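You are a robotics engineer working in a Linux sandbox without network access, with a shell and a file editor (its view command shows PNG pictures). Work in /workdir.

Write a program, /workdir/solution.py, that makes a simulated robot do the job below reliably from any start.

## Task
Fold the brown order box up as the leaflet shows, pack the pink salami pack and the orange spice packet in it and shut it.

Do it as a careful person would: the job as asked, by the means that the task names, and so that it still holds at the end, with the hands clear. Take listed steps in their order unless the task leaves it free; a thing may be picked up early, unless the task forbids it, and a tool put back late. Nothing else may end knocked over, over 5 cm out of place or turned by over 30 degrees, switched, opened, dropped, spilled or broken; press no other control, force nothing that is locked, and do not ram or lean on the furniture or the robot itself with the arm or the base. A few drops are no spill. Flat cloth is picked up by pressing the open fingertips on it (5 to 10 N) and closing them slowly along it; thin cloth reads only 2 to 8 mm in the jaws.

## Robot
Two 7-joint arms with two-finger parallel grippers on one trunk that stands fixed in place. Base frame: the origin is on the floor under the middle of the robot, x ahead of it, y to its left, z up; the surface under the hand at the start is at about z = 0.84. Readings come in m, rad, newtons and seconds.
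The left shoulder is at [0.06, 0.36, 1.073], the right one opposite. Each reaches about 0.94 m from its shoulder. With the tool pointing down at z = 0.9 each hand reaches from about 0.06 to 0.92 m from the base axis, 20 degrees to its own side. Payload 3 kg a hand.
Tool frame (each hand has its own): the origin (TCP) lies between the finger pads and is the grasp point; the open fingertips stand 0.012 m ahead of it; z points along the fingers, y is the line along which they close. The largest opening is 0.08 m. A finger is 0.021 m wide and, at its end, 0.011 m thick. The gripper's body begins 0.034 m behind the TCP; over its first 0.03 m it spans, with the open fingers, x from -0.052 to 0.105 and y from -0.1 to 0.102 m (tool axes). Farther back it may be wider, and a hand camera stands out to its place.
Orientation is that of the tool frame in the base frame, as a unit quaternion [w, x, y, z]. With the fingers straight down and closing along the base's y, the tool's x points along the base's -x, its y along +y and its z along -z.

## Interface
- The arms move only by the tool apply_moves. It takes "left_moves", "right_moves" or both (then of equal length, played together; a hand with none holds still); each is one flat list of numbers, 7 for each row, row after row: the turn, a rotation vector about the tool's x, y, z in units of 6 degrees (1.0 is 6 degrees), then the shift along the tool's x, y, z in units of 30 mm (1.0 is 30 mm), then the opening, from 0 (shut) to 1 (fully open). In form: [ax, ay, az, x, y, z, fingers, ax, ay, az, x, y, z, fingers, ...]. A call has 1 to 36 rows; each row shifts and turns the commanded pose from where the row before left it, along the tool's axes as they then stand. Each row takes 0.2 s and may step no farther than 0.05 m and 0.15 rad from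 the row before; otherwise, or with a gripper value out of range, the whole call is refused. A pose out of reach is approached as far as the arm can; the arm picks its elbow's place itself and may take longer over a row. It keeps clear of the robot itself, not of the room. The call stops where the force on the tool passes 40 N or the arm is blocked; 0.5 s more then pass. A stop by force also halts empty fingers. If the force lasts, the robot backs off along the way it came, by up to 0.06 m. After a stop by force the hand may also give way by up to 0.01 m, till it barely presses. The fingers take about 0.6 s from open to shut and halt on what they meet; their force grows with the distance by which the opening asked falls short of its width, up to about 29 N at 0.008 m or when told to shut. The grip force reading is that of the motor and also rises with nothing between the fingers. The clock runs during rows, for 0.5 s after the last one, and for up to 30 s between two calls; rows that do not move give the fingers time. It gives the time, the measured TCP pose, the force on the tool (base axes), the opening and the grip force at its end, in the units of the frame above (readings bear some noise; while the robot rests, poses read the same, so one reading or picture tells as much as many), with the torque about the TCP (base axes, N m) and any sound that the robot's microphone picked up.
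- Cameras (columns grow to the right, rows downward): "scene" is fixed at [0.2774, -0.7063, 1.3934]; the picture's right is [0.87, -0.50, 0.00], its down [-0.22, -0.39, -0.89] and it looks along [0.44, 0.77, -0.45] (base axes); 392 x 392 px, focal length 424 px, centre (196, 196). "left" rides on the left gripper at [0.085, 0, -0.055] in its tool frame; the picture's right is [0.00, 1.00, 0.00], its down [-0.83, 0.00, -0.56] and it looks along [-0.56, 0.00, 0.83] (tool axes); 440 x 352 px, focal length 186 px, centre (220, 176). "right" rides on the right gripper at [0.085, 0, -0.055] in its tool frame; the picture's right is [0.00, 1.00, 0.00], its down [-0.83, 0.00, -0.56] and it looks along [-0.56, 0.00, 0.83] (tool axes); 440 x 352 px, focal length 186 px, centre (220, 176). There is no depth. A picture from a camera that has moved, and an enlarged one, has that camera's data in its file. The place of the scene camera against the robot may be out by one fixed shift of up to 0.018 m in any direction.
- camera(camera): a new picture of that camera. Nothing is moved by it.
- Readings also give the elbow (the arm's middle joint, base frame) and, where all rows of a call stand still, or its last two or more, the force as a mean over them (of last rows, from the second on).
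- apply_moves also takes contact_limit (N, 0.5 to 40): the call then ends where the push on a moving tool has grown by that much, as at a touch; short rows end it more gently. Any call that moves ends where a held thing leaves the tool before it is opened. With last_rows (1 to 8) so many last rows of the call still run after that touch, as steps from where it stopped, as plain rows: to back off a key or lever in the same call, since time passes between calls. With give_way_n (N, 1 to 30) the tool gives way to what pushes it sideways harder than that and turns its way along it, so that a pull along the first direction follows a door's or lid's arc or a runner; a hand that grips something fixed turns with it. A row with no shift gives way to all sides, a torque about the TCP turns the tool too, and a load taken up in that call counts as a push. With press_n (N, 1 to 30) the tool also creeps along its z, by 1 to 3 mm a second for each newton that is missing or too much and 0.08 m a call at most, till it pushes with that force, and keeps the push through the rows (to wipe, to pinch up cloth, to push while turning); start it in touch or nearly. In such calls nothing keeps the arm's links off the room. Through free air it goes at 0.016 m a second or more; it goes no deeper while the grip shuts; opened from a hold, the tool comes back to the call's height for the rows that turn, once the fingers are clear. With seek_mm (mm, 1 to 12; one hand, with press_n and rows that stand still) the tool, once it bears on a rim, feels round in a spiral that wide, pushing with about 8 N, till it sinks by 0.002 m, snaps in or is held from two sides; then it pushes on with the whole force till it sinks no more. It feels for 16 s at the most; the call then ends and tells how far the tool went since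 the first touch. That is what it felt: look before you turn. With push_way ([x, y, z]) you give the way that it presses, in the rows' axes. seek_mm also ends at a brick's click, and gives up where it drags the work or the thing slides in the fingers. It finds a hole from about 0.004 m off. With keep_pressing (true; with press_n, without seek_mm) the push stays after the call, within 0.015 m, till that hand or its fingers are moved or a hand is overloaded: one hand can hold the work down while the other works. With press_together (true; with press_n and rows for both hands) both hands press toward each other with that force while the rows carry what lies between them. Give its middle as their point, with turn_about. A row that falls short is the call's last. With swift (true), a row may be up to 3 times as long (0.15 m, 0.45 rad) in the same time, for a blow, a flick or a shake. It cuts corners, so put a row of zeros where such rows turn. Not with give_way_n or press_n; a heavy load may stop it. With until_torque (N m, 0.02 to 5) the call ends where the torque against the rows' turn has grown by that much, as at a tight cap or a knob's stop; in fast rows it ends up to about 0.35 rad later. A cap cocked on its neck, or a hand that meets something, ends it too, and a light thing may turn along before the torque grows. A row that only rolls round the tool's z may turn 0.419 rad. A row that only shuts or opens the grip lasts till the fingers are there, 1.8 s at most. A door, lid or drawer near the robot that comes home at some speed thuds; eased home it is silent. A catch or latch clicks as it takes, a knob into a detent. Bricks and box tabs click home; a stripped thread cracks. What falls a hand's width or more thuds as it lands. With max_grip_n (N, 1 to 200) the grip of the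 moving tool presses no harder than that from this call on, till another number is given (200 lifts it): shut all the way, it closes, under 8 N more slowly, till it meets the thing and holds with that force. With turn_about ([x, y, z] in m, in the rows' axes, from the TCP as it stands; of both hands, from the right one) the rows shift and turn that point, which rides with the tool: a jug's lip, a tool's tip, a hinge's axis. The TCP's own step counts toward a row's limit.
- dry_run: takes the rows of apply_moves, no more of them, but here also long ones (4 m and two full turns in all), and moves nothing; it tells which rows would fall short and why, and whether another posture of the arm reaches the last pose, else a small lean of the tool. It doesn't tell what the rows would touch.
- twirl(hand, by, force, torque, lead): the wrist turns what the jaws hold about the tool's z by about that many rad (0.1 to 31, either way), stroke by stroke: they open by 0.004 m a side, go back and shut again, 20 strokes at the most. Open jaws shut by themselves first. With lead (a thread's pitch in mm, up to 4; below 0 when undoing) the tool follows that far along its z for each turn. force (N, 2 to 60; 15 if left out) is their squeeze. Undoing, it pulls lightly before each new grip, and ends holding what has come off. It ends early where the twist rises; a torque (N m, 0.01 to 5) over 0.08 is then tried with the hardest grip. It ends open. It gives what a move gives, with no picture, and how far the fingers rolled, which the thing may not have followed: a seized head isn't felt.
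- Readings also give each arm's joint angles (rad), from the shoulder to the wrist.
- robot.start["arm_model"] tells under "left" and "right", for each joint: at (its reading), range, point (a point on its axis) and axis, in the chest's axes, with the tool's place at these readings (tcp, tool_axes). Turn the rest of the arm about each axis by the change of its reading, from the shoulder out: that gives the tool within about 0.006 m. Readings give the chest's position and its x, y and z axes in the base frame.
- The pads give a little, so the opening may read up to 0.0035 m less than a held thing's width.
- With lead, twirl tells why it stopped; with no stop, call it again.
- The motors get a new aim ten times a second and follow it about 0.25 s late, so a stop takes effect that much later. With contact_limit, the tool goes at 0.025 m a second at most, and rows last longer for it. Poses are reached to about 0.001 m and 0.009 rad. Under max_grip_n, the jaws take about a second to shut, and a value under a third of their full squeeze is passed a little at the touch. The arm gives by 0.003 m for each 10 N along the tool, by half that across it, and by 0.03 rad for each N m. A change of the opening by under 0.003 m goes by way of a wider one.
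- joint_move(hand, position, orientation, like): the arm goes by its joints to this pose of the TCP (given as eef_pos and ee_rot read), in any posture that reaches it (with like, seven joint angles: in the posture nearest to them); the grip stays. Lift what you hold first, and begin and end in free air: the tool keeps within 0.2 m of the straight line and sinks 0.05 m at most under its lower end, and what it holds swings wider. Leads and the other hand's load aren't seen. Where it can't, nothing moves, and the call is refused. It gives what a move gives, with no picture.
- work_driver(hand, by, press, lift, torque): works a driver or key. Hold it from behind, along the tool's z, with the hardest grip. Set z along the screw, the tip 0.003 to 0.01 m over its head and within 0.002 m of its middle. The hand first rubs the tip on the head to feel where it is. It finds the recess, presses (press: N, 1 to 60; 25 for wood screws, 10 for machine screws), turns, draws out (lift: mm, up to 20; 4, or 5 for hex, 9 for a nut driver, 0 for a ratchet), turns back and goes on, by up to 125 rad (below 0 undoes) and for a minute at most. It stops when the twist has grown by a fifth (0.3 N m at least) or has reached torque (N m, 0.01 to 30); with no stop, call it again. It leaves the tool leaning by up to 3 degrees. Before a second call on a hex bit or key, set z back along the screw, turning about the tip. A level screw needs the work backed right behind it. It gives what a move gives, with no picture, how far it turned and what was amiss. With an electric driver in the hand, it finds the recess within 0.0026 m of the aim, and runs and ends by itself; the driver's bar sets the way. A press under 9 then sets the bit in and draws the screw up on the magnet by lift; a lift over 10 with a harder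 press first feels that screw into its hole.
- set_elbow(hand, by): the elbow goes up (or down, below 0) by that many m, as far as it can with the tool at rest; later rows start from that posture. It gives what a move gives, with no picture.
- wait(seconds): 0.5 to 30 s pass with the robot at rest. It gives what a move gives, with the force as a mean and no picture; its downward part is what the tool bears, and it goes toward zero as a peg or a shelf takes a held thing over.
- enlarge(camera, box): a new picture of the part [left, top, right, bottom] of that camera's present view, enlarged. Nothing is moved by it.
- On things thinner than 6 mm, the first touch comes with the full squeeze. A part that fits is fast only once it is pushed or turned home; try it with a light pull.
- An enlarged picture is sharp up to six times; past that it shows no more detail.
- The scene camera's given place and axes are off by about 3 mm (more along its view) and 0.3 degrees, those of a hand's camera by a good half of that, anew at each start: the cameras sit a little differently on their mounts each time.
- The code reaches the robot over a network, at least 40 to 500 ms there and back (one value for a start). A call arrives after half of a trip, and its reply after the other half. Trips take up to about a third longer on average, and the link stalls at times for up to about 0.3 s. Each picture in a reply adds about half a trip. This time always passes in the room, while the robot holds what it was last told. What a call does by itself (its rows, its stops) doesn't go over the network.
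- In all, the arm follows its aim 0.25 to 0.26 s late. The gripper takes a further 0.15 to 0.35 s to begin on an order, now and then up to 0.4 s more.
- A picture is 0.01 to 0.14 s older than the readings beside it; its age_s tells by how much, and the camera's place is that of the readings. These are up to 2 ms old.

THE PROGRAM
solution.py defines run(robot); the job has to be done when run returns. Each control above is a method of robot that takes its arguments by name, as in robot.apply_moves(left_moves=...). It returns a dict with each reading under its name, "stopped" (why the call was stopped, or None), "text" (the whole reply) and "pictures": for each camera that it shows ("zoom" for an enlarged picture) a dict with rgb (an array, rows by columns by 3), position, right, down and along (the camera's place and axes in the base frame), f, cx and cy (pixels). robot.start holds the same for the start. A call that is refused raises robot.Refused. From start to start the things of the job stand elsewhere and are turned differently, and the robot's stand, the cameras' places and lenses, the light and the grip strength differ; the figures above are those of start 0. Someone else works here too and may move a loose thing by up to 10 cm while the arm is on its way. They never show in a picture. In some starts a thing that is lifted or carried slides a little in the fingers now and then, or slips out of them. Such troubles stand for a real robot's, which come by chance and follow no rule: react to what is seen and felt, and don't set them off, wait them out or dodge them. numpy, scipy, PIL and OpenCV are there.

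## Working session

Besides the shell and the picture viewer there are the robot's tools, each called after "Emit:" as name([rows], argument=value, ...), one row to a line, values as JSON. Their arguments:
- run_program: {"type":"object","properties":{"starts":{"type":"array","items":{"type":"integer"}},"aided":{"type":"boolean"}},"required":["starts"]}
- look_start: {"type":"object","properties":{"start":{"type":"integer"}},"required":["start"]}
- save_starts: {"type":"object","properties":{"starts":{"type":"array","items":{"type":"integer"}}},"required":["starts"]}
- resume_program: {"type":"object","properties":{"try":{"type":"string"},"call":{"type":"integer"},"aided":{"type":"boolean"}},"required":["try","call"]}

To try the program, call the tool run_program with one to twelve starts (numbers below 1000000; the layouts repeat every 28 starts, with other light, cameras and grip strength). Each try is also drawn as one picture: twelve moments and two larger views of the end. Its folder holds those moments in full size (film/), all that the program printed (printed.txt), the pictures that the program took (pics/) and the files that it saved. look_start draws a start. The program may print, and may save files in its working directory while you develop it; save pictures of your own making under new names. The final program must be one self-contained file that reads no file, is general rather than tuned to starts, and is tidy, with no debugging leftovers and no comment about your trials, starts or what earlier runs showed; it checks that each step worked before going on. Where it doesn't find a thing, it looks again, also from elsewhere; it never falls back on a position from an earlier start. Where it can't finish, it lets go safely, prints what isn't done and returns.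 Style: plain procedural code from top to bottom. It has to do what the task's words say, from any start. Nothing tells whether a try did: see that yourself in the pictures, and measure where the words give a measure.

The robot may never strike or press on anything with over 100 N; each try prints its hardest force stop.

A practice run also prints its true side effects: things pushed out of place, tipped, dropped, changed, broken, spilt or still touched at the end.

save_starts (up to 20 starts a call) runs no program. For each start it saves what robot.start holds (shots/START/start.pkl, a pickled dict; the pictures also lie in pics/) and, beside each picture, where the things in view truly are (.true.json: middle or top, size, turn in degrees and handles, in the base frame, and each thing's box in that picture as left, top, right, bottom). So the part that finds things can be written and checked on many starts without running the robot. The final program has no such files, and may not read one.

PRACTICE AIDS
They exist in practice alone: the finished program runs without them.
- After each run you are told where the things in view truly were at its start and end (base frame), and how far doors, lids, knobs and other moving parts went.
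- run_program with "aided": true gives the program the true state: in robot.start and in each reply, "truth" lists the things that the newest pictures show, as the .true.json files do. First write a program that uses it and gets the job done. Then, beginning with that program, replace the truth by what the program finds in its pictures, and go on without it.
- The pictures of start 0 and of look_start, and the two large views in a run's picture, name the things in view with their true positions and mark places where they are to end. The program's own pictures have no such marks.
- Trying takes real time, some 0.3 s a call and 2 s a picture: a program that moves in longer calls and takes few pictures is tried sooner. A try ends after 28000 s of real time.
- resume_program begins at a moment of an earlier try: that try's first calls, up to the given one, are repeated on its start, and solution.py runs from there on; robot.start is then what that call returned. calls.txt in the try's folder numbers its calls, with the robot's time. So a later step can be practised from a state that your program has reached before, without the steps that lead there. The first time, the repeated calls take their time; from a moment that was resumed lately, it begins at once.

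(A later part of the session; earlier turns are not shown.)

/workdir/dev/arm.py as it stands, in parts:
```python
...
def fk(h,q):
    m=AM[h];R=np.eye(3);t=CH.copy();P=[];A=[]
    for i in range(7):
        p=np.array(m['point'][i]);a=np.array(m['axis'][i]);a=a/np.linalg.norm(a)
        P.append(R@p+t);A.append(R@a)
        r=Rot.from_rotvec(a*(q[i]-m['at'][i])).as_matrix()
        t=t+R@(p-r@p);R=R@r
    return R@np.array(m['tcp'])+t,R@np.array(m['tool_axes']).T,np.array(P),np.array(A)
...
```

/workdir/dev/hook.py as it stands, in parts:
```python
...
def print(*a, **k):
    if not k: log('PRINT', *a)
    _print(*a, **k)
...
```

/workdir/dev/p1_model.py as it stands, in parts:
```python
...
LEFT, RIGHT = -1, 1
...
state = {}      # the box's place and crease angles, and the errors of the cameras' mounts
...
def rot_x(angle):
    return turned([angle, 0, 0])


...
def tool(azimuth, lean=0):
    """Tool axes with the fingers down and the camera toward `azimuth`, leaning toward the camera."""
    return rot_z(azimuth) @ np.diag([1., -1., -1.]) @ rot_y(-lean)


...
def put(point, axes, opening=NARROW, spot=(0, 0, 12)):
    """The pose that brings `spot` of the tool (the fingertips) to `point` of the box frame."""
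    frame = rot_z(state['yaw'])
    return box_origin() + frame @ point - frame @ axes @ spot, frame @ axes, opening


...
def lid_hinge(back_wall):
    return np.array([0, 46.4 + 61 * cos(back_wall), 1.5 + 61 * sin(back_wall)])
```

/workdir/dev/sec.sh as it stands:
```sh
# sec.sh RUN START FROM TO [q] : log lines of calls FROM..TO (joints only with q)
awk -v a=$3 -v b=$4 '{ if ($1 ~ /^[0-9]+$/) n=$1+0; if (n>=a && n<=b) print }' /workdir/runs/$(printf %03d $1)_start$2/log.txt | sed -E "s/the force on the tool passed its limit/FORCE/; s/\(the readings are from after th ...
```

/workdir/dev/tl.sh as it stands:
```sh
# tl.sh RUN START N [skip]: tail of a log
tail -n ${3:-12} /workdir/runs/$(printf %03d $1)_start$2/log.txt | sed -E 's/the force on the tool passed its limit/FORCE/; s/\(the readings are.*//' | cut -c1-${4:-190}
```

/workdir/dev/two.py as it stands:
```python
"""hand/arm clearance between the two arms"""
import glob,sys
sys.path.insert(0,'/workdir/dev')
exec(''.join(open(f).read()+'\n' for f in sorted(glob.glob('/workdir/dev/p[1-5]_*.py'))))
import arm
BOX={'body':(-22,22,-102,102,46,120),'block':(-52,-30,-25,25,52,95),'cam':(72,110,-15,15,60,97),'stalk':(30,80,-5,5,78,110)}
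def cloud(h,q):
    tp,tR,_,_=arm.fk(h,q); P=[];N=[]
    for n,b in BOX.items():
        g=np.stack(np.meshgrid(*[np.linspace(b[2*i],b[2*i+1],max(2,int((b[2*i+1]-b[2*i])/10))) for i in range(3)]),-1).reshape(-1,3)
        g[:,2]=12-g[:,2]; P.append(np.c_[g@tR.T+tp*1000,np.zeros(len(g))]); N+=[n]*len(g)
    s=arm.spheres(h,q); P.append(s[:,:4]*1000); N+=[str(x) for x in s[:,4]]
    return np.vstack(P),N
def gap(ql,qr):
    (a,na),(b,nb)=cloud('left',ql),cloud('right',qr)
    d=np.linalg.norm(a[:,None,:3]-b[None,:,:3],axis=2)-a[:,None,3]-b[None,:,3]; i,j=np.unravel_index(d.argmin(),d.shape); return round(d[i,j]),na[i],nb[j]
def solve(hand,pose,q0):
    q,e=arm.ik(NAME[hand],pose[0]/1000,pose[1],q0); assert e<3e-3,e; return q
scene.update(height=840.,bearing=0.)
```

```bash
cd /workdir/runs; for s in 0 14 22 23 7 8; do echo "## $s"; grep -E "fold_back_ear|fold_front_ear" 063_start$s/log.txt | sed -E 's/ q[-0-9.,]+ / /; s/ \| box.*//' | cut -c1-140; done | head -150
```

```text
## 0
 290 fold_back_ear:971 R 182,104,69.1 F0,-1,-0 w79.7 | FW=88 BW=64 LFE=-11 LBE=-1 RBE=-1 RWT=1
 292 fold_back_ear:972 R 168,117,34.3 F0,-1,-0 w79.7 | FW=88 BW=62 LFE=-11 LBE=-1 RBE=-1 RWT=1
 294 fold_back_ear:973 R 164,40,46.5 F2,0,-1 w79.6 | FW=88 BW=70 LFE=-11 LBE=-1 RFE=-11 RBE=49 RWT=1
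 296 fold_back_ear:975 R 95,48,36.2 F-1,-2,0 w64.6 | FW=88 BW=49 L=3 LFE=-11 RFE=-11 RBE=157 RWT=1
 298 fold_back_ear:976 R 140,45,35.2 F0,0,-0 w64.5 | FW=88 BW=49 LFE=-11 LBE=-1 RFE=-11 RBE=92 RWT=1
 300 fold_back_ear:977 R 153,30,92.9 F-0,-1,0 w64.6 | FW=88 BW=51 LFE=-11 LBE=-1 RFE=-11 RBE=84 RWT=1
 302 fold_front_ear:985 R 142,-70,35.8 F-0,-1,1 w48.4 | FW=88 BW=51 LFE=-11 LBE=-1 RFE=-11 RBE=84 RWT=1
 304 fold_front_ear:986 R 91,-27,36.7 F0,1,0 w48.4 | FW=88 BW=52 LFE=-11 LBE=-1 RFE=162 RBE=84 RWT=1
 306 fold_front_ear:987 R 132,-25,35.8 F1,-0,0 w48.4 | FW=88 BW=52 LFE=-11 LBE=-1 RFE=90 RBE=84 RWT=1
 308 fold_front_ear:988 R 169,-21,70.3 F0,-1,-0 w48.4 | FW=88 BW=52 LFE=-11 LBE=-1 RFE=85 RBE=84 RWT=1
 467 fold_back_ear:971 L -177,91,75.9 F-0,0,0 w79.9 | FW=88 BW=82
 469 fold_back_ear:972 L -168,101,37.8 F-1,-0,1 w79.9 | FW=88 BW=82
 471 fold_back_ear:973 L -163,24,41.0 F-1,0,-0 w79.9 | FW=88 BW=82 LFE=-11 LBE=51
 473 fold_back_ear:975 L -94,31,38.9 F-1,-1,-0 w63.7 | FW=87 BW=82 LFE=-11 LBE=159
 475 fold_back_ear:976 L -138,27,41.0 F1,-1,4 w64.0 | FW=87 BW=82 LFE=-11 LBE=79
 477 fold_back_ear:977 L -151,20,97.9 F0,0,0 w63.9 | FW=88 BW=82 LFE=-11 LBE=65
 479 fold_front_ear:985 L -141,-73,38.6 F-0,0,0 w47.9 | FW=88 BW=82 LFE=-11 LBE=65
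 481 fold_front_ear:986 L -90,-28,38.8 F-1,1,0 w47.9 | FW=88 BW=82 LFE=163 LBE=65
 483 fold_front_ear:987 L -130,-26,38.2 F-1,-0,0 w47.9 | FW=88 BW=82 LFE=94 LBE=65
 485 fold_front_ear:988 L -168,-22,72.2 F1,-1,1 w47.9 | FW=88 BW=82 LFE=86 LBE=65
## 14
 270 fold_back_ear:971 R 180,104,69.1 F-0,-0,0 w79.7 | FW=88 BW=64 LFE=-11 LBE=-1 RBE=-1 RWT=1
 272 fold_back_ear:972 R 167,117,33.4 F0,-1,0 w79.7 | FW=88 BW=61 LFE=-11 LBE=-1 RBE=-1 RWT=1
 274 fold_back_ear:973 R 162,40,47.6 F1,-0,-1 w79.6 | FW=88 BW=70 LFE=-11 LBE=-1 RFE=-11 RBE=52 RWT=1
 276 fold_back_ear:975 R 93,48,35.4 F1,-1,0 w63.6 | FW=88 BW=51 L=3 LFE=-11 RFE=-11 RBE=159 RWT=1
 278 fold_back_ear:976 R 136,45,35.7 F0,0,-0 w63.8 | FW=88 BW=50 LFE=-11 LBE=-1 RFE=-11 RBE=98 RWT=1
 280 fold_back_ear:977 R 150,30,94.3 F0,1,1 w63.8 | FW=88 BW=50 LFE=-11 LBE=-1 RFE=-11 RBE=82 RWT=1
 282 fold_front_ear:985 R 139,-71,35.2 F0,0,0 w47.5 | FW=88 BW=51 LFE=-11 LBE=-1 RFE=-11 RBE=82 RWT=1
 284 fold_front_ear:986 R 89,-28,36.0 F1,1,1 w47.5 | FW=87 BW=52 LFE=-11 LBE=-1 RFE=165 RBE=82 RWT=1
 286 fold_front_ear:987 R 129,-26,35.5 F1,0,0 w47.4 | FW=87 BW=52 LFE=-11 LBE=-1 RFE=103 RBE=82 RWT=1
 288 fold_front_ear:988 R 167,-21,69.4 F1,0,-1 w47.3 | FW=87 BW=52 LFE=-11 LBE=-1 RFE=86 RBE=82 RWT=1
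 435 fold_back_ear:971 L -177,91,74.2 F-0,-1,0 w79.6 | FW=88 BW=82
 437 fold_back_ear:972 L -167,101,35.9 F-1,-1,0 w79.6 | FW=88 BW=82
 439 fold_back_ear:973 L -162,23,38.5 F-1,1,-1 w79.5 | FW=88 BW=82 LFE=-10 LBE=53
 441 fold_back_ear:975 L -92,30,37.0 F-1,-1,-1 w64.3 | FW=87 BW=82 LFE=-10 LBE=160
 443 fold_back_ear:976 L -136,27,40.6 F1,-5,7 w64.9 | FW=87 BW=82 LFE=-10 LBE=94
 445 fold_back_ear:977 L -150,20,96.0 F0,1,-0 w64.3 | FW=87 BW=82 LFE=-10 LBE=72
 447 fold_front_ear:985 L -139,-73,36.6 F-0,0,0 w48.5 | FW=87 BW=82 LFE=-10 LBE=72
 449 fold_front_ear:986 L -89,-29,36.9 F-0,1,1 w48.5 | FW=88 BW=82 LFE=164 LBE=72
 451 fold_front_ear:987 L -128,-27,36.0 F-0,0,-1 w48.1 | FW=88 BW=82 LFE=106 LBE=72
 453 fold_front_ear:988 L -167,-23,69.5 F0,1,-1 w48.3 | FW=88 BW=82 LFE=86 LBE=72
## 22
 369 fold_back_ear:971 R 183,99,70.6 F0,-0,0 w79.5 | FW=88 BW=69 LFE=-14 LBE=-1 RBE=-1 RWT=1
 371 fold_back_ear:972 R 172,110,34.8 F-0,-0,0 w79.5 | FW=88 BW=67 LFE=-14 LBE=-1 RBE=-1 RWT=1
 373 fold_back_ear:973 R 166,36,44.8 F2,0,1 w79.1 | FW=88 BW=74 LFE=-14 LBE=-1 RFE=-14 RBE=45 RWT=1
 375 fold_back_ear:975 R 97,42,32.8 F-1,0,1 w64.2 | FW=88 BW=56 LFE=-14 LBE=-1 RFE=-14 RBE=153 RWT=1
 377 fold_back_ear:976 R 140,38,34.9 F1,0,-0 w64.2 | FW=87 BW=55 LFE=-14 LBE=-1 RFE=-14 RBE=90 RWT=1
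 379 fold_back_ear:977 R 153,24,92.0 F0,-0,-0 w64.2 | FW=88 BW=55 LFE=-14 LBE=-1 RFE=-14 RBE=82 RWT=1
 381 fold_front_ear:985 R 143,-70,34.2 F-0,1,1 w48.1 | FW=87 BW=55 LFE=-14 LBE=-1 RFE=-14 RBE=82 RWT=1
 383 fold_front_ear:986 R 93,-28,34.3 F1,1,1 w48.1 | FW=88 BW=56 LFE=-14 LBE=-1 RFE=167 RBE=82 RWT=1
 385 fold_front_ear:987 R 132,-25,33.0 F0,-0,-0 w48.1 | FW=88 BW=56 LFE=-14 LBE=-1 RFE=90 RBE=82 RWT=1
 387 fold_front_ear:988 R 169,-21,69.1 F0,0,-0 w48.1 | FW=88 BW=56 LFE=-14 LBE=-1 RFE=90 RBE=82 RWT=1
 546 fold_back_ear:971 L -180,95,78.4 F1,0,0 w79.9 | FW=88 BW=84
 548 fold_back_ear:972 L -170,102,39.9 F0,0,0 w79.9 | FW=88 BW=84
 550 fold_back_ear:973 L -165,27,40.1 F-1,0,1 w80.0 | FW=88 BW=84 LFE=-13 LBE=47
 552 fold_back_ear:975 L -94,34,38.1 F-2,-1,0 w63.6 | FW=87 BW=84 LFE=-13 LBE=160
 554 fold_back_ear:976 L -140,30,37.2 F-0,0,-0 w64.0 | FW=87 BW=83 LFE=-13 LBE=86
 556 fold_back_ear:977 L -150,24,97.3 F-0,0,0 w64.0 | FW=88 BW=83 LFE=-13 LBE=85
 558 fold_front_ear:985 L -141,-69,38.3 F-0,1,1 w47.7 | FW=88 BW=83 LFE=-13 LBE=85
 560 fold_front_ear:986 L -90,-24,37.5 F0,1,1 w47.6 | FW=88 BW=83 LFE=160 LBE=85
 562 fold_front_ear:987 L -131,-23,38.2 F1,0,0 w47.7 | FW=88 BW=83 LFE=90 LBE=85
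 564 fold_front_ear:988 L -167,-19,73.0 F-0,-0,-0 w47.7 | FW=88 BW=83 LFE=85 LBE=85
## 23
 326 fold_back_ear:971 R 181,103,68.7 F-1,-0,0 w79.9 | FW=88 BW=64 LFE=-10 LBE=-1 RBE=-1 RWT=1
 328 fold_back_ear:972 R 168,116,34.5 F-1,-0,1 w79.9 | FW=88 BW=63 LFE=-10 LBE=-1 RBE=-1 RWT=1
 330 fold_back_ear:973 R 164,40,46.5 F1,0,0 w79.4 | FW=88 BW=72 LFE=-10 LBE=-1 RFE=-10 RBE=49 RWT=1
 332 fold_back_ear:975 R 95,47,34.9 F1,-1,0 w64.4 | FW=88 BW=54 L=3 LFE=-10 RFE=-10 RBE=158 RWT=1
 334 fold_back_ear:976 R 139,43,35.6 F1,-0,-1 w64.4 | FW=88 BW=51 LFE=-10 LBE=-1 RFE=-10 RBE=92 RWT=1
 336 fold_back_ear:977 R 152,29,93.6 F-1,-1,-0 w64.5 | FW=88 BW=52 LFE=-10 LBE=-1 RFE=-10 RBE=82 RWT=1
 338 fold_front_ear:985 R 140,-70,36.2 F0,-0,1 w48.5 | FW=88 BW=52 LFE=-10 LBE=-1 RFE=-10 RBE=82 RWT=1
 340 fold_front_ear:986 R 91,-25,36.2 F-0,1,-0 w48.4 | FW=87 BW=53 LFE=-10 LBE=-1 RFE=163 RBE=82 RWT=1
 342 fold_front_ear:987 R 132,-24,35.3 F1,-0,0 w48.5 | FW=88 BW=53 LFE=-10 LBE=-1 RFE=93 RBE=82 RWT=1
 344 fold_front_ear:988 R 168,-21,68.7 F-0,-0,-0 w48.5 | FW=88 BW=53 LFE=-10 LBE=-1 RFE=89 RBE=82 RWT=1
## 7
 294 fold_back_ear:971 R 181,102,69.4 F-0,-1,1 w79.9 | FW=88 BW=64 LFE=-11 LBE=-1 RBE=-1 RWT=1
 296 fold_back_ear:972 R 168,114,33.1 F-0,-0,-0 w79.9 | FW=88 BW=63 LFE=-11 LBE=-1 RBE=-1 RWT=1
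 298 fold_back_ear:973 R 163,37,46.7 F1,0,1 w79.8 | FW=88 BW=71 LFE=-11 LBE=-1 RFE=-11 RBE=49 RWT=1
 300 fold_back_ear:975 R 95,46,35.9 F-0,-1,2 w64.7 | FW=88 BW=50 L=4 LFE=-11 RFE=-11 RBE=155 RWT=1
 302 fold_back_ear:976 R 138,42,36.1 F0,1,-0 w64.7 | FW=88 BW=50 LFE=-11 LBE=-1 RFE=-11 RBE=92 RWT=1
 304 fold_back_ear:977 R 151,26,92.6 F1,0,1 w64.7 | FW=88 BW=51 LFE=-11 LBE=-1 RFE=-11 RBE=83 RWT=1
 306 fold_front_ear:985 R 140,-73,36.8 F1,1,-0 w48.6 | FW=88 BW=51 LFE=-11 LBE=-1 RFE=-11 RBE=83 RWT=1
 308 fold_front_ear:986 R 91,-29,35.7 F1,2,0 w48.6 | FW=87 BW=52 LFE=-11 LBE=-1 RFE=165 RBE=83 RWT=1
 310 fold_front_ear:987 R 130,-27,35.7 F0,1,0 w48.3 | FW=87 BW=52 LFE=-11 LBE=-1 RFE=92 RBE=83 RWT=1
 312 fold_front_ear:988 R 168,-23,67.9 F0,-0,1 w48.3 | FW=87 BW=52 LFE=-11 LBE=-1 RFE=86 RBE=83 RWT=1
 469 fold_back_ear:971 L -178,94,74.7 F1,-0,-0 w80.0 | FW=88 BW=83 LBE=-1
 471 fold_back_ear:972 L -169,104,37.1 F-1,-0,-1 w80.0 | FW=88 BW=83 LBE=-1
 473 fold_back_ear:973 L -164,26,39.9 F-0,-0,0 w79.9 | FW=88 BW=83 LFE=-10 LBE=50
 475 fold_back_ear:975 L -95,34,37.7 F-1,-0,-0 w63.9 | FW=87 BW=82 LFE=-10 LBE=161
 477 fold_back_ear:976 L -139,29,37.9 F0,-0,0 w64.0 | FW=87 BW=82 LFE=-10 LBE=90
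 479 fold_back_ear:977 L -153,22,96.4 F-0,0,-0 w63.7 | FW=87 BW=82 LFE=-10 LBE=83
 481 fold_front_ear:985 L -143,-68,36.7 F0,0,0 w47.9 | FW=87 BW=82 LFE=-10 LBE=83
 483 fold_front_ear:986 L -91,-25,37.2 F0,1,0 w48.1 | FW=87 BW=82 LFE=159 LBE=83
 485 fold_front_ear:987 L -131,-23,37.2 F0,0,0 w48.1 | FW=87 BW=82 LFE=93 LBE=83
 487 fold_front_ear:988 L -169,-19,71.2 F-1,0,-0 w47.7 | FW=87 BW=82 LFE=84 LBE=83
## 8
 298 fold_back_ear:971 R 181,100,68.9 F0,-0,-1 w79.5 | FW=88 BW=66 LFE=-8 LBE=-1 RBE=-1 RWT=1
 300 fold_back_ear:972 R 168,113,33.5 F1,-1,0 w79.5 | FW=88 BW=64 LFE=-8 LBE=-1 RBE=-1 RWT=1
 302 fold_back_ear:973 R 163,37,47.0 F1,-0,-1 w79.6 | FW=89 BW=73 LFE=-8 LBE=-1 RFE=-8 RBE=53 RWT=1
 304 fold_back_ear:975 R 94,45,36.0 F0,-0,-0 w63.3 | FW=88 BW=59 L=4 LFE=-8 RFE=-8 RBE=159 RWT=1
 306 fold_back_ear:976 R 140,41,34.4 F1,0,0 w63.5 | FW=88 BW=55 LFE=-8 LBE=-1 RFE=-8 RBE=94 RWT=1
 308 fold_back_ear:977 R 152,27,93.8 F0,-1,1 w63.4 | FW=88 BW=55 LFE=-8 LBE=-1 RFE=-8 RBE=84 RWT=1
 310 fold_front_ear:985 R 142,-72,36.4 F-1,0,1 w47.6 | FW=88 BW=55 LFE=-8 LBE=-1 RFE=-8 RBE=84 RWT=1
 312 fold_front_ear:986 R 91,-29,36.2 F0,0,0 w47.7 | FW=87 BW=56 LFE=-8 LBE=-1 RFE=170 RBE=84 RWT=1
 314 fold_front_ear:987 R 131,-28,36.3 F-0,-0,0 w47.7 | FW=87 BW=56 LFE=-8 LBE=-1 RFE=98 RBE=84 RWT=1
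 316 fold_front_ear:988 R 168,-24,69.8 F0,-0,-0 w47.8 | FW=87 BW=56 LFE=-8 LBE=-1 RFE=92 RBE=84 RWT=1
 473 fold_back_ear:971 L -178,91,72.4 F-1,0,-1 w80.1 | FW=88 BW=83 LBE=-1
 475 fold_back_ear:972 L -168,101,35.2 F-0,-0,-0 w80.1 | FW=88 BW=83 LBE=-1
 477 fold_back_ear:973 L -162,24,38.4 F-1,-0,-0 w80.0 | FW=88 BW=83 LFE=-8 LBE=52
 479 fold_back_ear:975 L -92,31,36.3 F-0,-1,0 w63.8 | FW=87 BW=83 LFE=-8 LBE=158
 481 fold_back_ear:976 L -136,27,40.3 F0,-4,6 w64.0 | FW=87 BW=82 LFE=-8 LBE=86
 483 fold_back_ear:977 L -150,20,96.6 F-0,-0,1 w63.9 | FW=87 BW=82 LFE=-8 LBE=66
 485 fold_front_ear:985 L -138,-71,35.7 F-0,-0,0 w47.7 | FW=87 BW=82 LFE=-8 LBE=66
 487 fold_front_ear:986 L -88,-28,36.4 F1,2,0 w47.9 | FW=88 BW=82 LFE=164 LBE=66
 489 fold_front_ear:987 L -128,-27,36.6 F-1,0,-1 w47.8 | FW=88 BW=82 LFE=104 LBE=66
 491 fold_front_ear:988 L -167,-23,70.8 F-1,0,0 w47.8 | FW=88 BW=82 LFE=88 LBE=66
```

```bash
cd /workdir/dev; sh sec.sh 63 23 127 180 q; sh sec.sh 63 23 195 253 q | grep -E "fold_back_wall|carry|hold_base|FIT"; grep scene ../runs/063_start23/log.txt | tail -1
```

```text
 128 go_near:529 R 121,-46,228.5 F-0,0,1 w5.1 q0.2,0.6,0.4,1.3,-0.2,1.1,-0.3 | 
 130 fold_back_wall:832 R 62,-22,118.4 F1,-0,0 w5.1 q0.2,0.6,0.4,1.7,-0.1,0.5,-0.3 | 
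 132 hold_base:787 R -28,7,7.9 F0,0,-0 w5.1 q0.4,0.8,0.3,1.7,-0.2,0.3,-0.1 | 
 134 bear_down:492 R -28,8,7.1 F-1,-6,19 w5.1 q0.4,0.8,0.3,1.7,-0.2,0.3,-0.1 |  | box 1,1,-0
 136 go_near:529 L -177,20,349.7 F0,0,-0 w80.3 q-0.2,-0.4,0.3,2.2,0.4,1.0,-0.7 |  | box 1,1,-0
 FIT7 l 671,84,-39.7  m0.38 || err -0.5,0.8,0.3 
 140 lift_lid_end:810 L -106,204,10.6 F0,0,-0 w4.2 q-0.1,0.6,0.2,1.8,-0.2,0.8,-0.2 |  | box 1,-0,-0
 142 lift_lid_end:811 L -108,204,3.0 F-0,-0,-0 w4.2 q-0.1,0.6,0.2,1.8,-0.2,0.8,-0.2 |  | box 1,-0,-0
 144 lift_lid_end:811 L -107,204,0.4 F0,-0,-0 w4.2 q-0.1,0.6,0.2,1.8,-0.2,0.8,-0.2 |  | box 1,-0,-0
 146 lift_edge:793 L -104,194,0.8 F-1,4,0 w3.0 q-0.1,0.6,0.2,1.8,-0.2,0.8,-0.1 |  | box 1,-0,-0
 148 lift_edge:793 L -104,194,0.9 F-1,8,-0 w3.0 q-0.1,0.6,0.2,1.8,-0.2,0.8,-0.1 |  | box 1,-0,-0
 150 lift_edge:796 L -104,190,33.7 F-2,7,1 w3.0 q-0.1,0.6,0.2,1.8,-0.2,0.8,-0.1 | BW=9 L=8 LW=6 | box 1,-0,-0
 152 lift_edge:796 L -104,158,92.2 F-3,4,2 w3.0 q-0.1,0.4,0.3,1.8,-0.1,0.9,-0.1 | BW=33 L=14 LW=13 | box 1,-0,-0
 154 lift_lid_end:814 L -114,219,77.9 F1,0,-1 w3.7 q-0.2,0.5,0.2,1.7,-0.2,0.9,-0.2 | BW=11 LW=1 | box 1,-0,-0
 156 go_near:529 L -177,21,348.0 F-0,-1,0 w79.3 q-0.1,-0.4,0.3,2.2,0.4,1.0,-0.7 | BW=11 LW=1 | box 1,0,-0
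 FIT8 l 671,84,-39.9 BW=12 m0.36 || err -0.6,0.6,0.1 
 160 fold_back_wall:839 R -31,-10,22.0 F0,0,-0 w5.1 q0.4,0.7,0.3,1.8,-0.2,0.3,-0.1 | BW=10 LW=1 | box -1,-3,-0 tilt 8
 162 hold_base:787 R 60,6,7.1 F1,-1,7 w5.1 q0.2,0.8,0.3,1.6,-0.2,0.4,-0.3 | BW=10 | box -1,-4,-0
 164 bear_down:492 R 60,7,6.9 F-1,-6,22 w5.1 q0.2,0.8,0.3,1.6,-0.2,0.4,-0.3 | BW=10 | box -1,-4,-0
 166 fold_back_wall:843 L -43,219,51.1 F-0,-0,0 w79.3 q-0.1,0.9,0.2,1.1,0.1,1.3,-0.7 | BW=10 LW=1 | box -1,-3,-0
 168 fold_back_wall:844 L -45,214,20.7 F-1,-1,0 w79.3 q-0.1,0.9,0.2,1.2,0.1,1.3,-0.7 | BW=10 LW=1 | box -0,-3,-0
 170 fold_back_wall:845 L -46,51,195.5 F-0,-0,1 w23.8 q-0.0,0.4,0.3,1.6,0.2,1.3,-0.5 | BW=77 L=10 TF=4 LW=1 | box -0,-4,1
 172 fold_back_wall:846 L -45,36,188.0 F-1,0,0 w23.8 q-0.0,0.4,0.3,1.6,0.2,1.3,-0.5 | BW=82 L=9 TF=4 LW=1 | box -0,-4,1
 174 fold_back_wall:847 L -46,18,182.0 F-1,1,-0 w23.7 q0.2,0.3,0.2,1.9,-0.4,1.0,-0.0 | BW=89 L=8 TF=3 LW=1 | box -0,-4,1
 176 pinch:501 L -45,18,181.8 F1,2,1 w2.0 q0.2,0.3,0.2,1.9,-0.4,1.0,-0.0 | BW=92 L=8 TF=5 LW=1 | box -0,-3,1
 178 fold_back_wall:850 R 60,8,7.7 F-1,-1,3 w5.1 q0.2,0.8,0.3,1.6,-0.2,0.4,-0.3 | BW=92 L=8 TF=5 LW=1 | box -1,-3,-0 !! ['stopped in row 1 (left hand): the arm was blocked (hand on the other arm)
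PRINT raise_back_wall: the right hand was stopped: stopped in row 1 (left hand): the arm was blocked (hand on the other arm)
 180 ease_off:497 L -45,18,181.8 F1,2,0 w1.9 q0.2,0.3,0.2,1.9,-0.4,1.0,-0.0 | BW=92 L=8 TF=5 LW=1 | box -1,-3,-0
 FIT9 lr 667,81,-39.2 BW=33 L=22 TF=-2 m0.07 || err -0.6,-1.0,-0.2 L+21 TF-3
 203 fold_back_wall:832 R 61,-21,121.2 F-0,-1,0 w3.4 q-0.4,0.9,1.1,1.6,-1.0,0.7,0.2 | BW=45 TF=1 | box -0,1,0
 205 hold_base:787 R -29,9,10.0 F-0,-0,-0 w3.4 q-0.1,1.1,1.0,1.6,-1.2,0.6,0.4 | BW=45 LW=1 | box -0,1,0
 209 fold_back_wall:839 R -30,-9,25.3 F-1,-0,1 w3.4 q-0.2,1.0,1.0,1.7,-1.2,0.6,0.4 | BW=45 LW=1 | box -0,1,0
 211 hold_base:787 R 60,7,7.3 F-1,-0,3 w3.4 q-0.2,1.1,1.0,1.5,-1.1,0.6,0.2 | BW=45 | box -0,1,0
 215 fold_back_wall:843 L -46,153,170.1 F1,0,1 w79.7 q0.1,0.6,0.0,1.3,0.3,1.4,-0.6 | BW=45 TF=1 LW=1 | box -0,1,0
 217 fold_back_wall:844 L -49,166,142.2 F0,0,0 w79.7 q0.1,0.6,0.0,1.4,0.3,1.4,-0.7 | BW=45 TF=1 LW=1 | box -0,1,0
 219 fold_back_wall:845 L -48,55,196.2 F1,1,0 w23.9 q0.2,0.4,0.1,1.6,0.3,1.3,-0.5 | BW=81 L=5 TF=1 LW=1 | box -0,1,0
 221 fold_back_wall:846 L -46,37,188.6 F0,1,1 w23.9 q0.2,0.4,0.1,1.6,0.3,1.3,-0.5 | BW=86 L=6 TF=1 LW=1 | box -0,1,0
 223 fold_back_wall:847 L -47,18,182.0 F1,0,1 w23.9 q0.4,0.2,0.0,1.9,-0.4,1.0,-0.0 | BW=92 L=6 TF=2 LW=1 | box -0,1,0
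 227 fold_back_wall:850 R 261,-74,122.3 F-0,0,-0 w3.4 q-0.5,1.1,1.1,1.4,-0.9,0.9,-0.3 | BW=93 L=8 TF=6 LW=1
 229 fold_back_wall:854 L -46,-44,159.4 F0,-1,1 w2.0 q0.7,0.3,0.0,1.9,-0.9,1.1,0.5 | FW=1 BW=111 L=11 TF=10 LW=1 | box 2,4,0 tilt 1
 231 fold_back_wall:854 L -46,-89,124.5 F1,-1,2 w2.0 q0.8,0.4,0.0,1.9,-1.1,1.3,0.7 | FW=2 BW=130 L=10 TF=5 LW=1 | box 1,4,0 tilt 3
 233 fold_back_wall:854 L -45,-114,89.6 F0,0,3 w2.0 q0.9,0.5,0.0,1.9,-1.1,1.4,0.8 | FW=5 BW=138 L=18 TF=-6 LBE=-3 LW=1 LOW=-2 | box 2,3,0 tilt 5
 235 fold_back_wall:854 L -46,-51,157.4 F0,-1,0 w2.0 q0.6,0.3,0.1,1.9,-0.7,1.0,0.4 | FW=1 BW=117 L=7 LBE=-1 LW=1 | box 2,1,0
 237 fold_back_wall:854 L -47,68,185.7 F-0,-1,-0 w2.0 q0.2,0.3,0.1,1.7,0.1,1.1,-0.4 | BW=78 L=5 LBE=-1 LW=1 | box 3,-1,0 tilt 1
 239 carry:510 L -46,68,185.6 F0,1,0 w2.0 q0.2,0.6,0.2,1.3,-0.1,1.4,-1.2 | BW=79 L=4 LBE=-1 LW=1 RBE=-1 | box 1,-3,0 tilt 1
 FIT10 lr 652,91,-89.7 BW=71 L=4 TF=1 m0.18 || err -0.6,-0.1,0.3 
  scene {'height': 839.9, 'bearing': -0.4, 'salami pack': [750.8, -215.3], 'spice packet': [749.3, -294.3], 'edge': 602.5, 'tray': [751.6, -250.1], 'leaflet': [861.7, -51.6]} mount [1.73, 0.39, 4.58, 0.04, -0.07, -0.1, -0.12, 0.99, 0.64, 0.38, 0.03, 0.11] blur -0.28
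```

```bash
cd /workdir/dev; cat > t5.py <<'E'
exec(open('two.py').read())
def lp(u,lean,bw=90,l=12,t=4):
    point = (lid_hinge(bw) + rot_x(bw+l) @ [u, 89.7, 0] + rot_x(bw+l+t) @ [0, 45, 0])
    return put(point, rot_x(bw+l+t - 90) @ tool(180, lean), 0, (0, 0, 0))
for X,Y,A,ql in ((671,84,-40,[0.2,0.3,0.2,1.9,-0.4,1.0,0]),(620,130,-48,[0.2,0.2,0.2,2.0,-0.4,1.0,0]),(565,170,-52,[0.2,0.1,0.2,2.2,-0.4,1.0,0])):
    state.update(x=X,y=Y,yaw=A)
    for hold in ((60,-90,25),(68,-70,30),(70,-60,30)):
      for q0 in ([0.2,0.8,0.3,1.6,-0.2,0.4,-0.3],[0.0,0.9,0.65,1.55,-0.7,0.5,0.0],[-0.2,1.1,1.0,1.5,-1.1,0.6,0.2]):
        r=put([hold[0],0,3],tool(hold[1],hold[2]),4,(9,0,12)); qr=solve(RIGHT,r,q0)
        el=arm.fk('right',qr)[2][3]
        print(X,hold,np.round(qr,1),'elbow z %.3f'%el[2],[gap(solve(LEFT,lp(u,le),ql),qr) for u,le in ((-45,0),(-55,0),(-52,10))])
E
python3 t5.py
```

```text
671 (60, -90, 25) [ 0.3  0.8  0.3  1.6 -0.2  0.4 -0.3] elbow z 1.224 [(5, 'body', '5.7'), (5, 'body', '5.7'), (6, 'body', '5.7')]
671 (60, -90, 25) [ 0.   1.   0.6  1.5 -0.7  0.5  0. ] elbow z 1.200 [(30, 'body', '5.7'), (32, 'body', '5.7'), (34, 'body', '5.7')]
671 (60, -90, 25) [-0.2  1.1  0.9  1.5 -1.1  0.6  0.2] elbow z 1.160 [(38, 'body', '7.0'), (47, 'block', '7.0'), (50, 'body', '5.7')]
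671 (68, -70, 30) [ 0.   0.9  0.6  1.5 -0.2  0.4 -0.8] elbow z 1.203 [(11, 'body', '5.7'), (16, 'body', '5.7'), (17, 'body', '5.7')]
671 (68, -70, 30) [-0.2  1.1  0.9  1.5 -0.7  0.5 -0.5] elbow z 1.169 [(40, 'body', '5.7'), (45, 'body', '5.7'), (47, 'body', '5.7')]
671 (68, -70, 30) [-0.3  1.3  1.1  1.5 -1.   0.6 -0.3] elbow z 1.125 [(57, 'body', '5.7'), (62, 'body', '5.7'), (65, 'body', '5.7')]
671 (70, -60, 30) [-0.   1.   0.7  1.5 -0.2  0.5 -0.9] elbow z 1.190 [(13, 'body', '5.7'), (20, 'body', '5.7'), (24, 'body', '5.7')]
671 (70, -60, 30) [-0.2  1.2  0.9  1.4 -0.6  0.6 -0.7] elbow z 1.153 [(38, 'body', '5.7'), (45, 'body', '5.7'), (47, 'body', '5.7')]
671 (70, -60, 30) [-0.3  1.3  1.2  1.4 -1.   0.7 -0.6] elbow z 1.111 [(54, 'body', '5.7'), (60, 'body', '5.7'), (63, 'body', '5.7')]
620 (60, -90, 25) [ 0.5  0.8  0.2  1.7 -0.2  0.3  0. ] elbow z 1.248 [(31, 'body', '5.7'), (34, 'body', '5.7'), (35, 'body', '5.7')]
620 (60, -90, 25) [ 0.2  0.8  0.5  1.7 -0.8  0.4  0.4] elbow z 1.230 [(38, 'body', '7.0'), (47, 'block', '7.0'), (51, 'block', '7.0')]
620 (60, -90, 25) [-0.1  1.   0.9  1.6 -1.2  0.6  0.6] elbow z 1.191 [(38, 'body', '7.0'), (47, 'block', '7.0'), (51, 'block', '7.0')]
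620 (68, -70, 30) [ 0.2  0.8  0.5  1.7 -0.2  0.2 -0.5] elbow z 1.234 [(41, 'body', '5.7'), (46, 'body', '5.7'), (48, 'body', '5.7')]
620 (68, -70, 30) [-0.1  1.   0.7  1.7 -0.7  0.3 -0.1] elbow z 1.206 [(77, 'body', '5.7'), (82, 'body', 'body'), (85, 'body', '5.7')]
620 (68, -70, 30) [-0.2  1.2  1.   1.6 -1.2  0.5  0.1] elbow z 1.161 [(77, 'block', '7.0'), (82, 'body', 'body'), (86, 'body', 'body')]
620 (70, -60, 30) [ 0.1  0.9  0.6  1.7 -0.2  0.3 -0.7] elbow z 1.224 [(41, 'body', '5.7'), (48, 'body', '5.7'), (50, 'body', '5.7')]
620 (70, -60, 30) [-0.1  1.   0.8  1.6 -0.7  0.4 -0.4] elbow z 1.190 [(74, 'body', '5.7'), (81, 'body', '5.7'), (83, 'body', '5.7')]
620 (70, -60, 30) [-0.3  1.2  1.1  1.6 -1.1  0.6 -0.2] elbow z 1.143 [(80, 'body', 'body'), (83, 'body', 'body'), (87, 'body', 'body')]
565 (60, -90, 25) [ 0.7  0.7  0.1  1.8 -0.2  0.2  0.3] elbow z 1.264 [(38, 'body', '7.0'), (47, 'block', '7.0'), (51, 'block', '7.0')]
565 (60, -90, 25) [ 0.3  0.8  0.4  1.7 -0.8  0.3  0.6] elbow z 1.251 [(38, 'body', '7.0'), (47, 'block', '7.0'), (51, 'block', '7.0')]
565 (60, -90, 25) [-0.   0.9  0.8  1.7 -1.3  0.6  0.8] elbow z 1.214 [(38, 'body', '7.0'), (47, 'block', '7.0'), (51, 'block', '7.0')]
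565 (68, -70, 30) [ 0.3  0.7  0.4  1.8 -0.2  0.1 -0.2] elbow z 1.256 [(65, 'body', '5.7'), (71, 'body', '5.7'), (73, 'body', '5.7')]
565 (68, -70, 30) [ 0.1  0.8  0.6  1.8 -0.8  0.2  0.2] elbow z 1.234 [(77, 'block', '7.0'), (82, 'body', 'body'), (86, 'body', 'body')]
565 (68, -70, 30) [-0.1  1.   0.9  1.7 -1.3  0.4  0.4] elbow z 1.190 [(77, 'block', '7.0'), (82, 'body', 'body'), (86, 'body', 'body')]
565 (70, -60, 30) [ 0.2  0.8  0.5  1.8 -0.2  0.2 -0.5] elbow z 1.247 [(64, 'body', '5.7'), (70, 'body', '5.7'), (73, 'body', '5.7')]
565 (70, -60, 30) [-0.   0.9  0.7  1.8 -0.8  0.3 -0.1] elbow z 1.219 [(80, 'body', 'body'), (83, 'body', 'body'), (87, 'body', 'body')]
565 (70, -60, 30) [-0.2  1.1  1.   1.7 -1.2  0.5  0.1] elbow z 1.171 [(80, 'body', 'body'), (83, 'body', 'body'), (87, 'body', 'body')]
```

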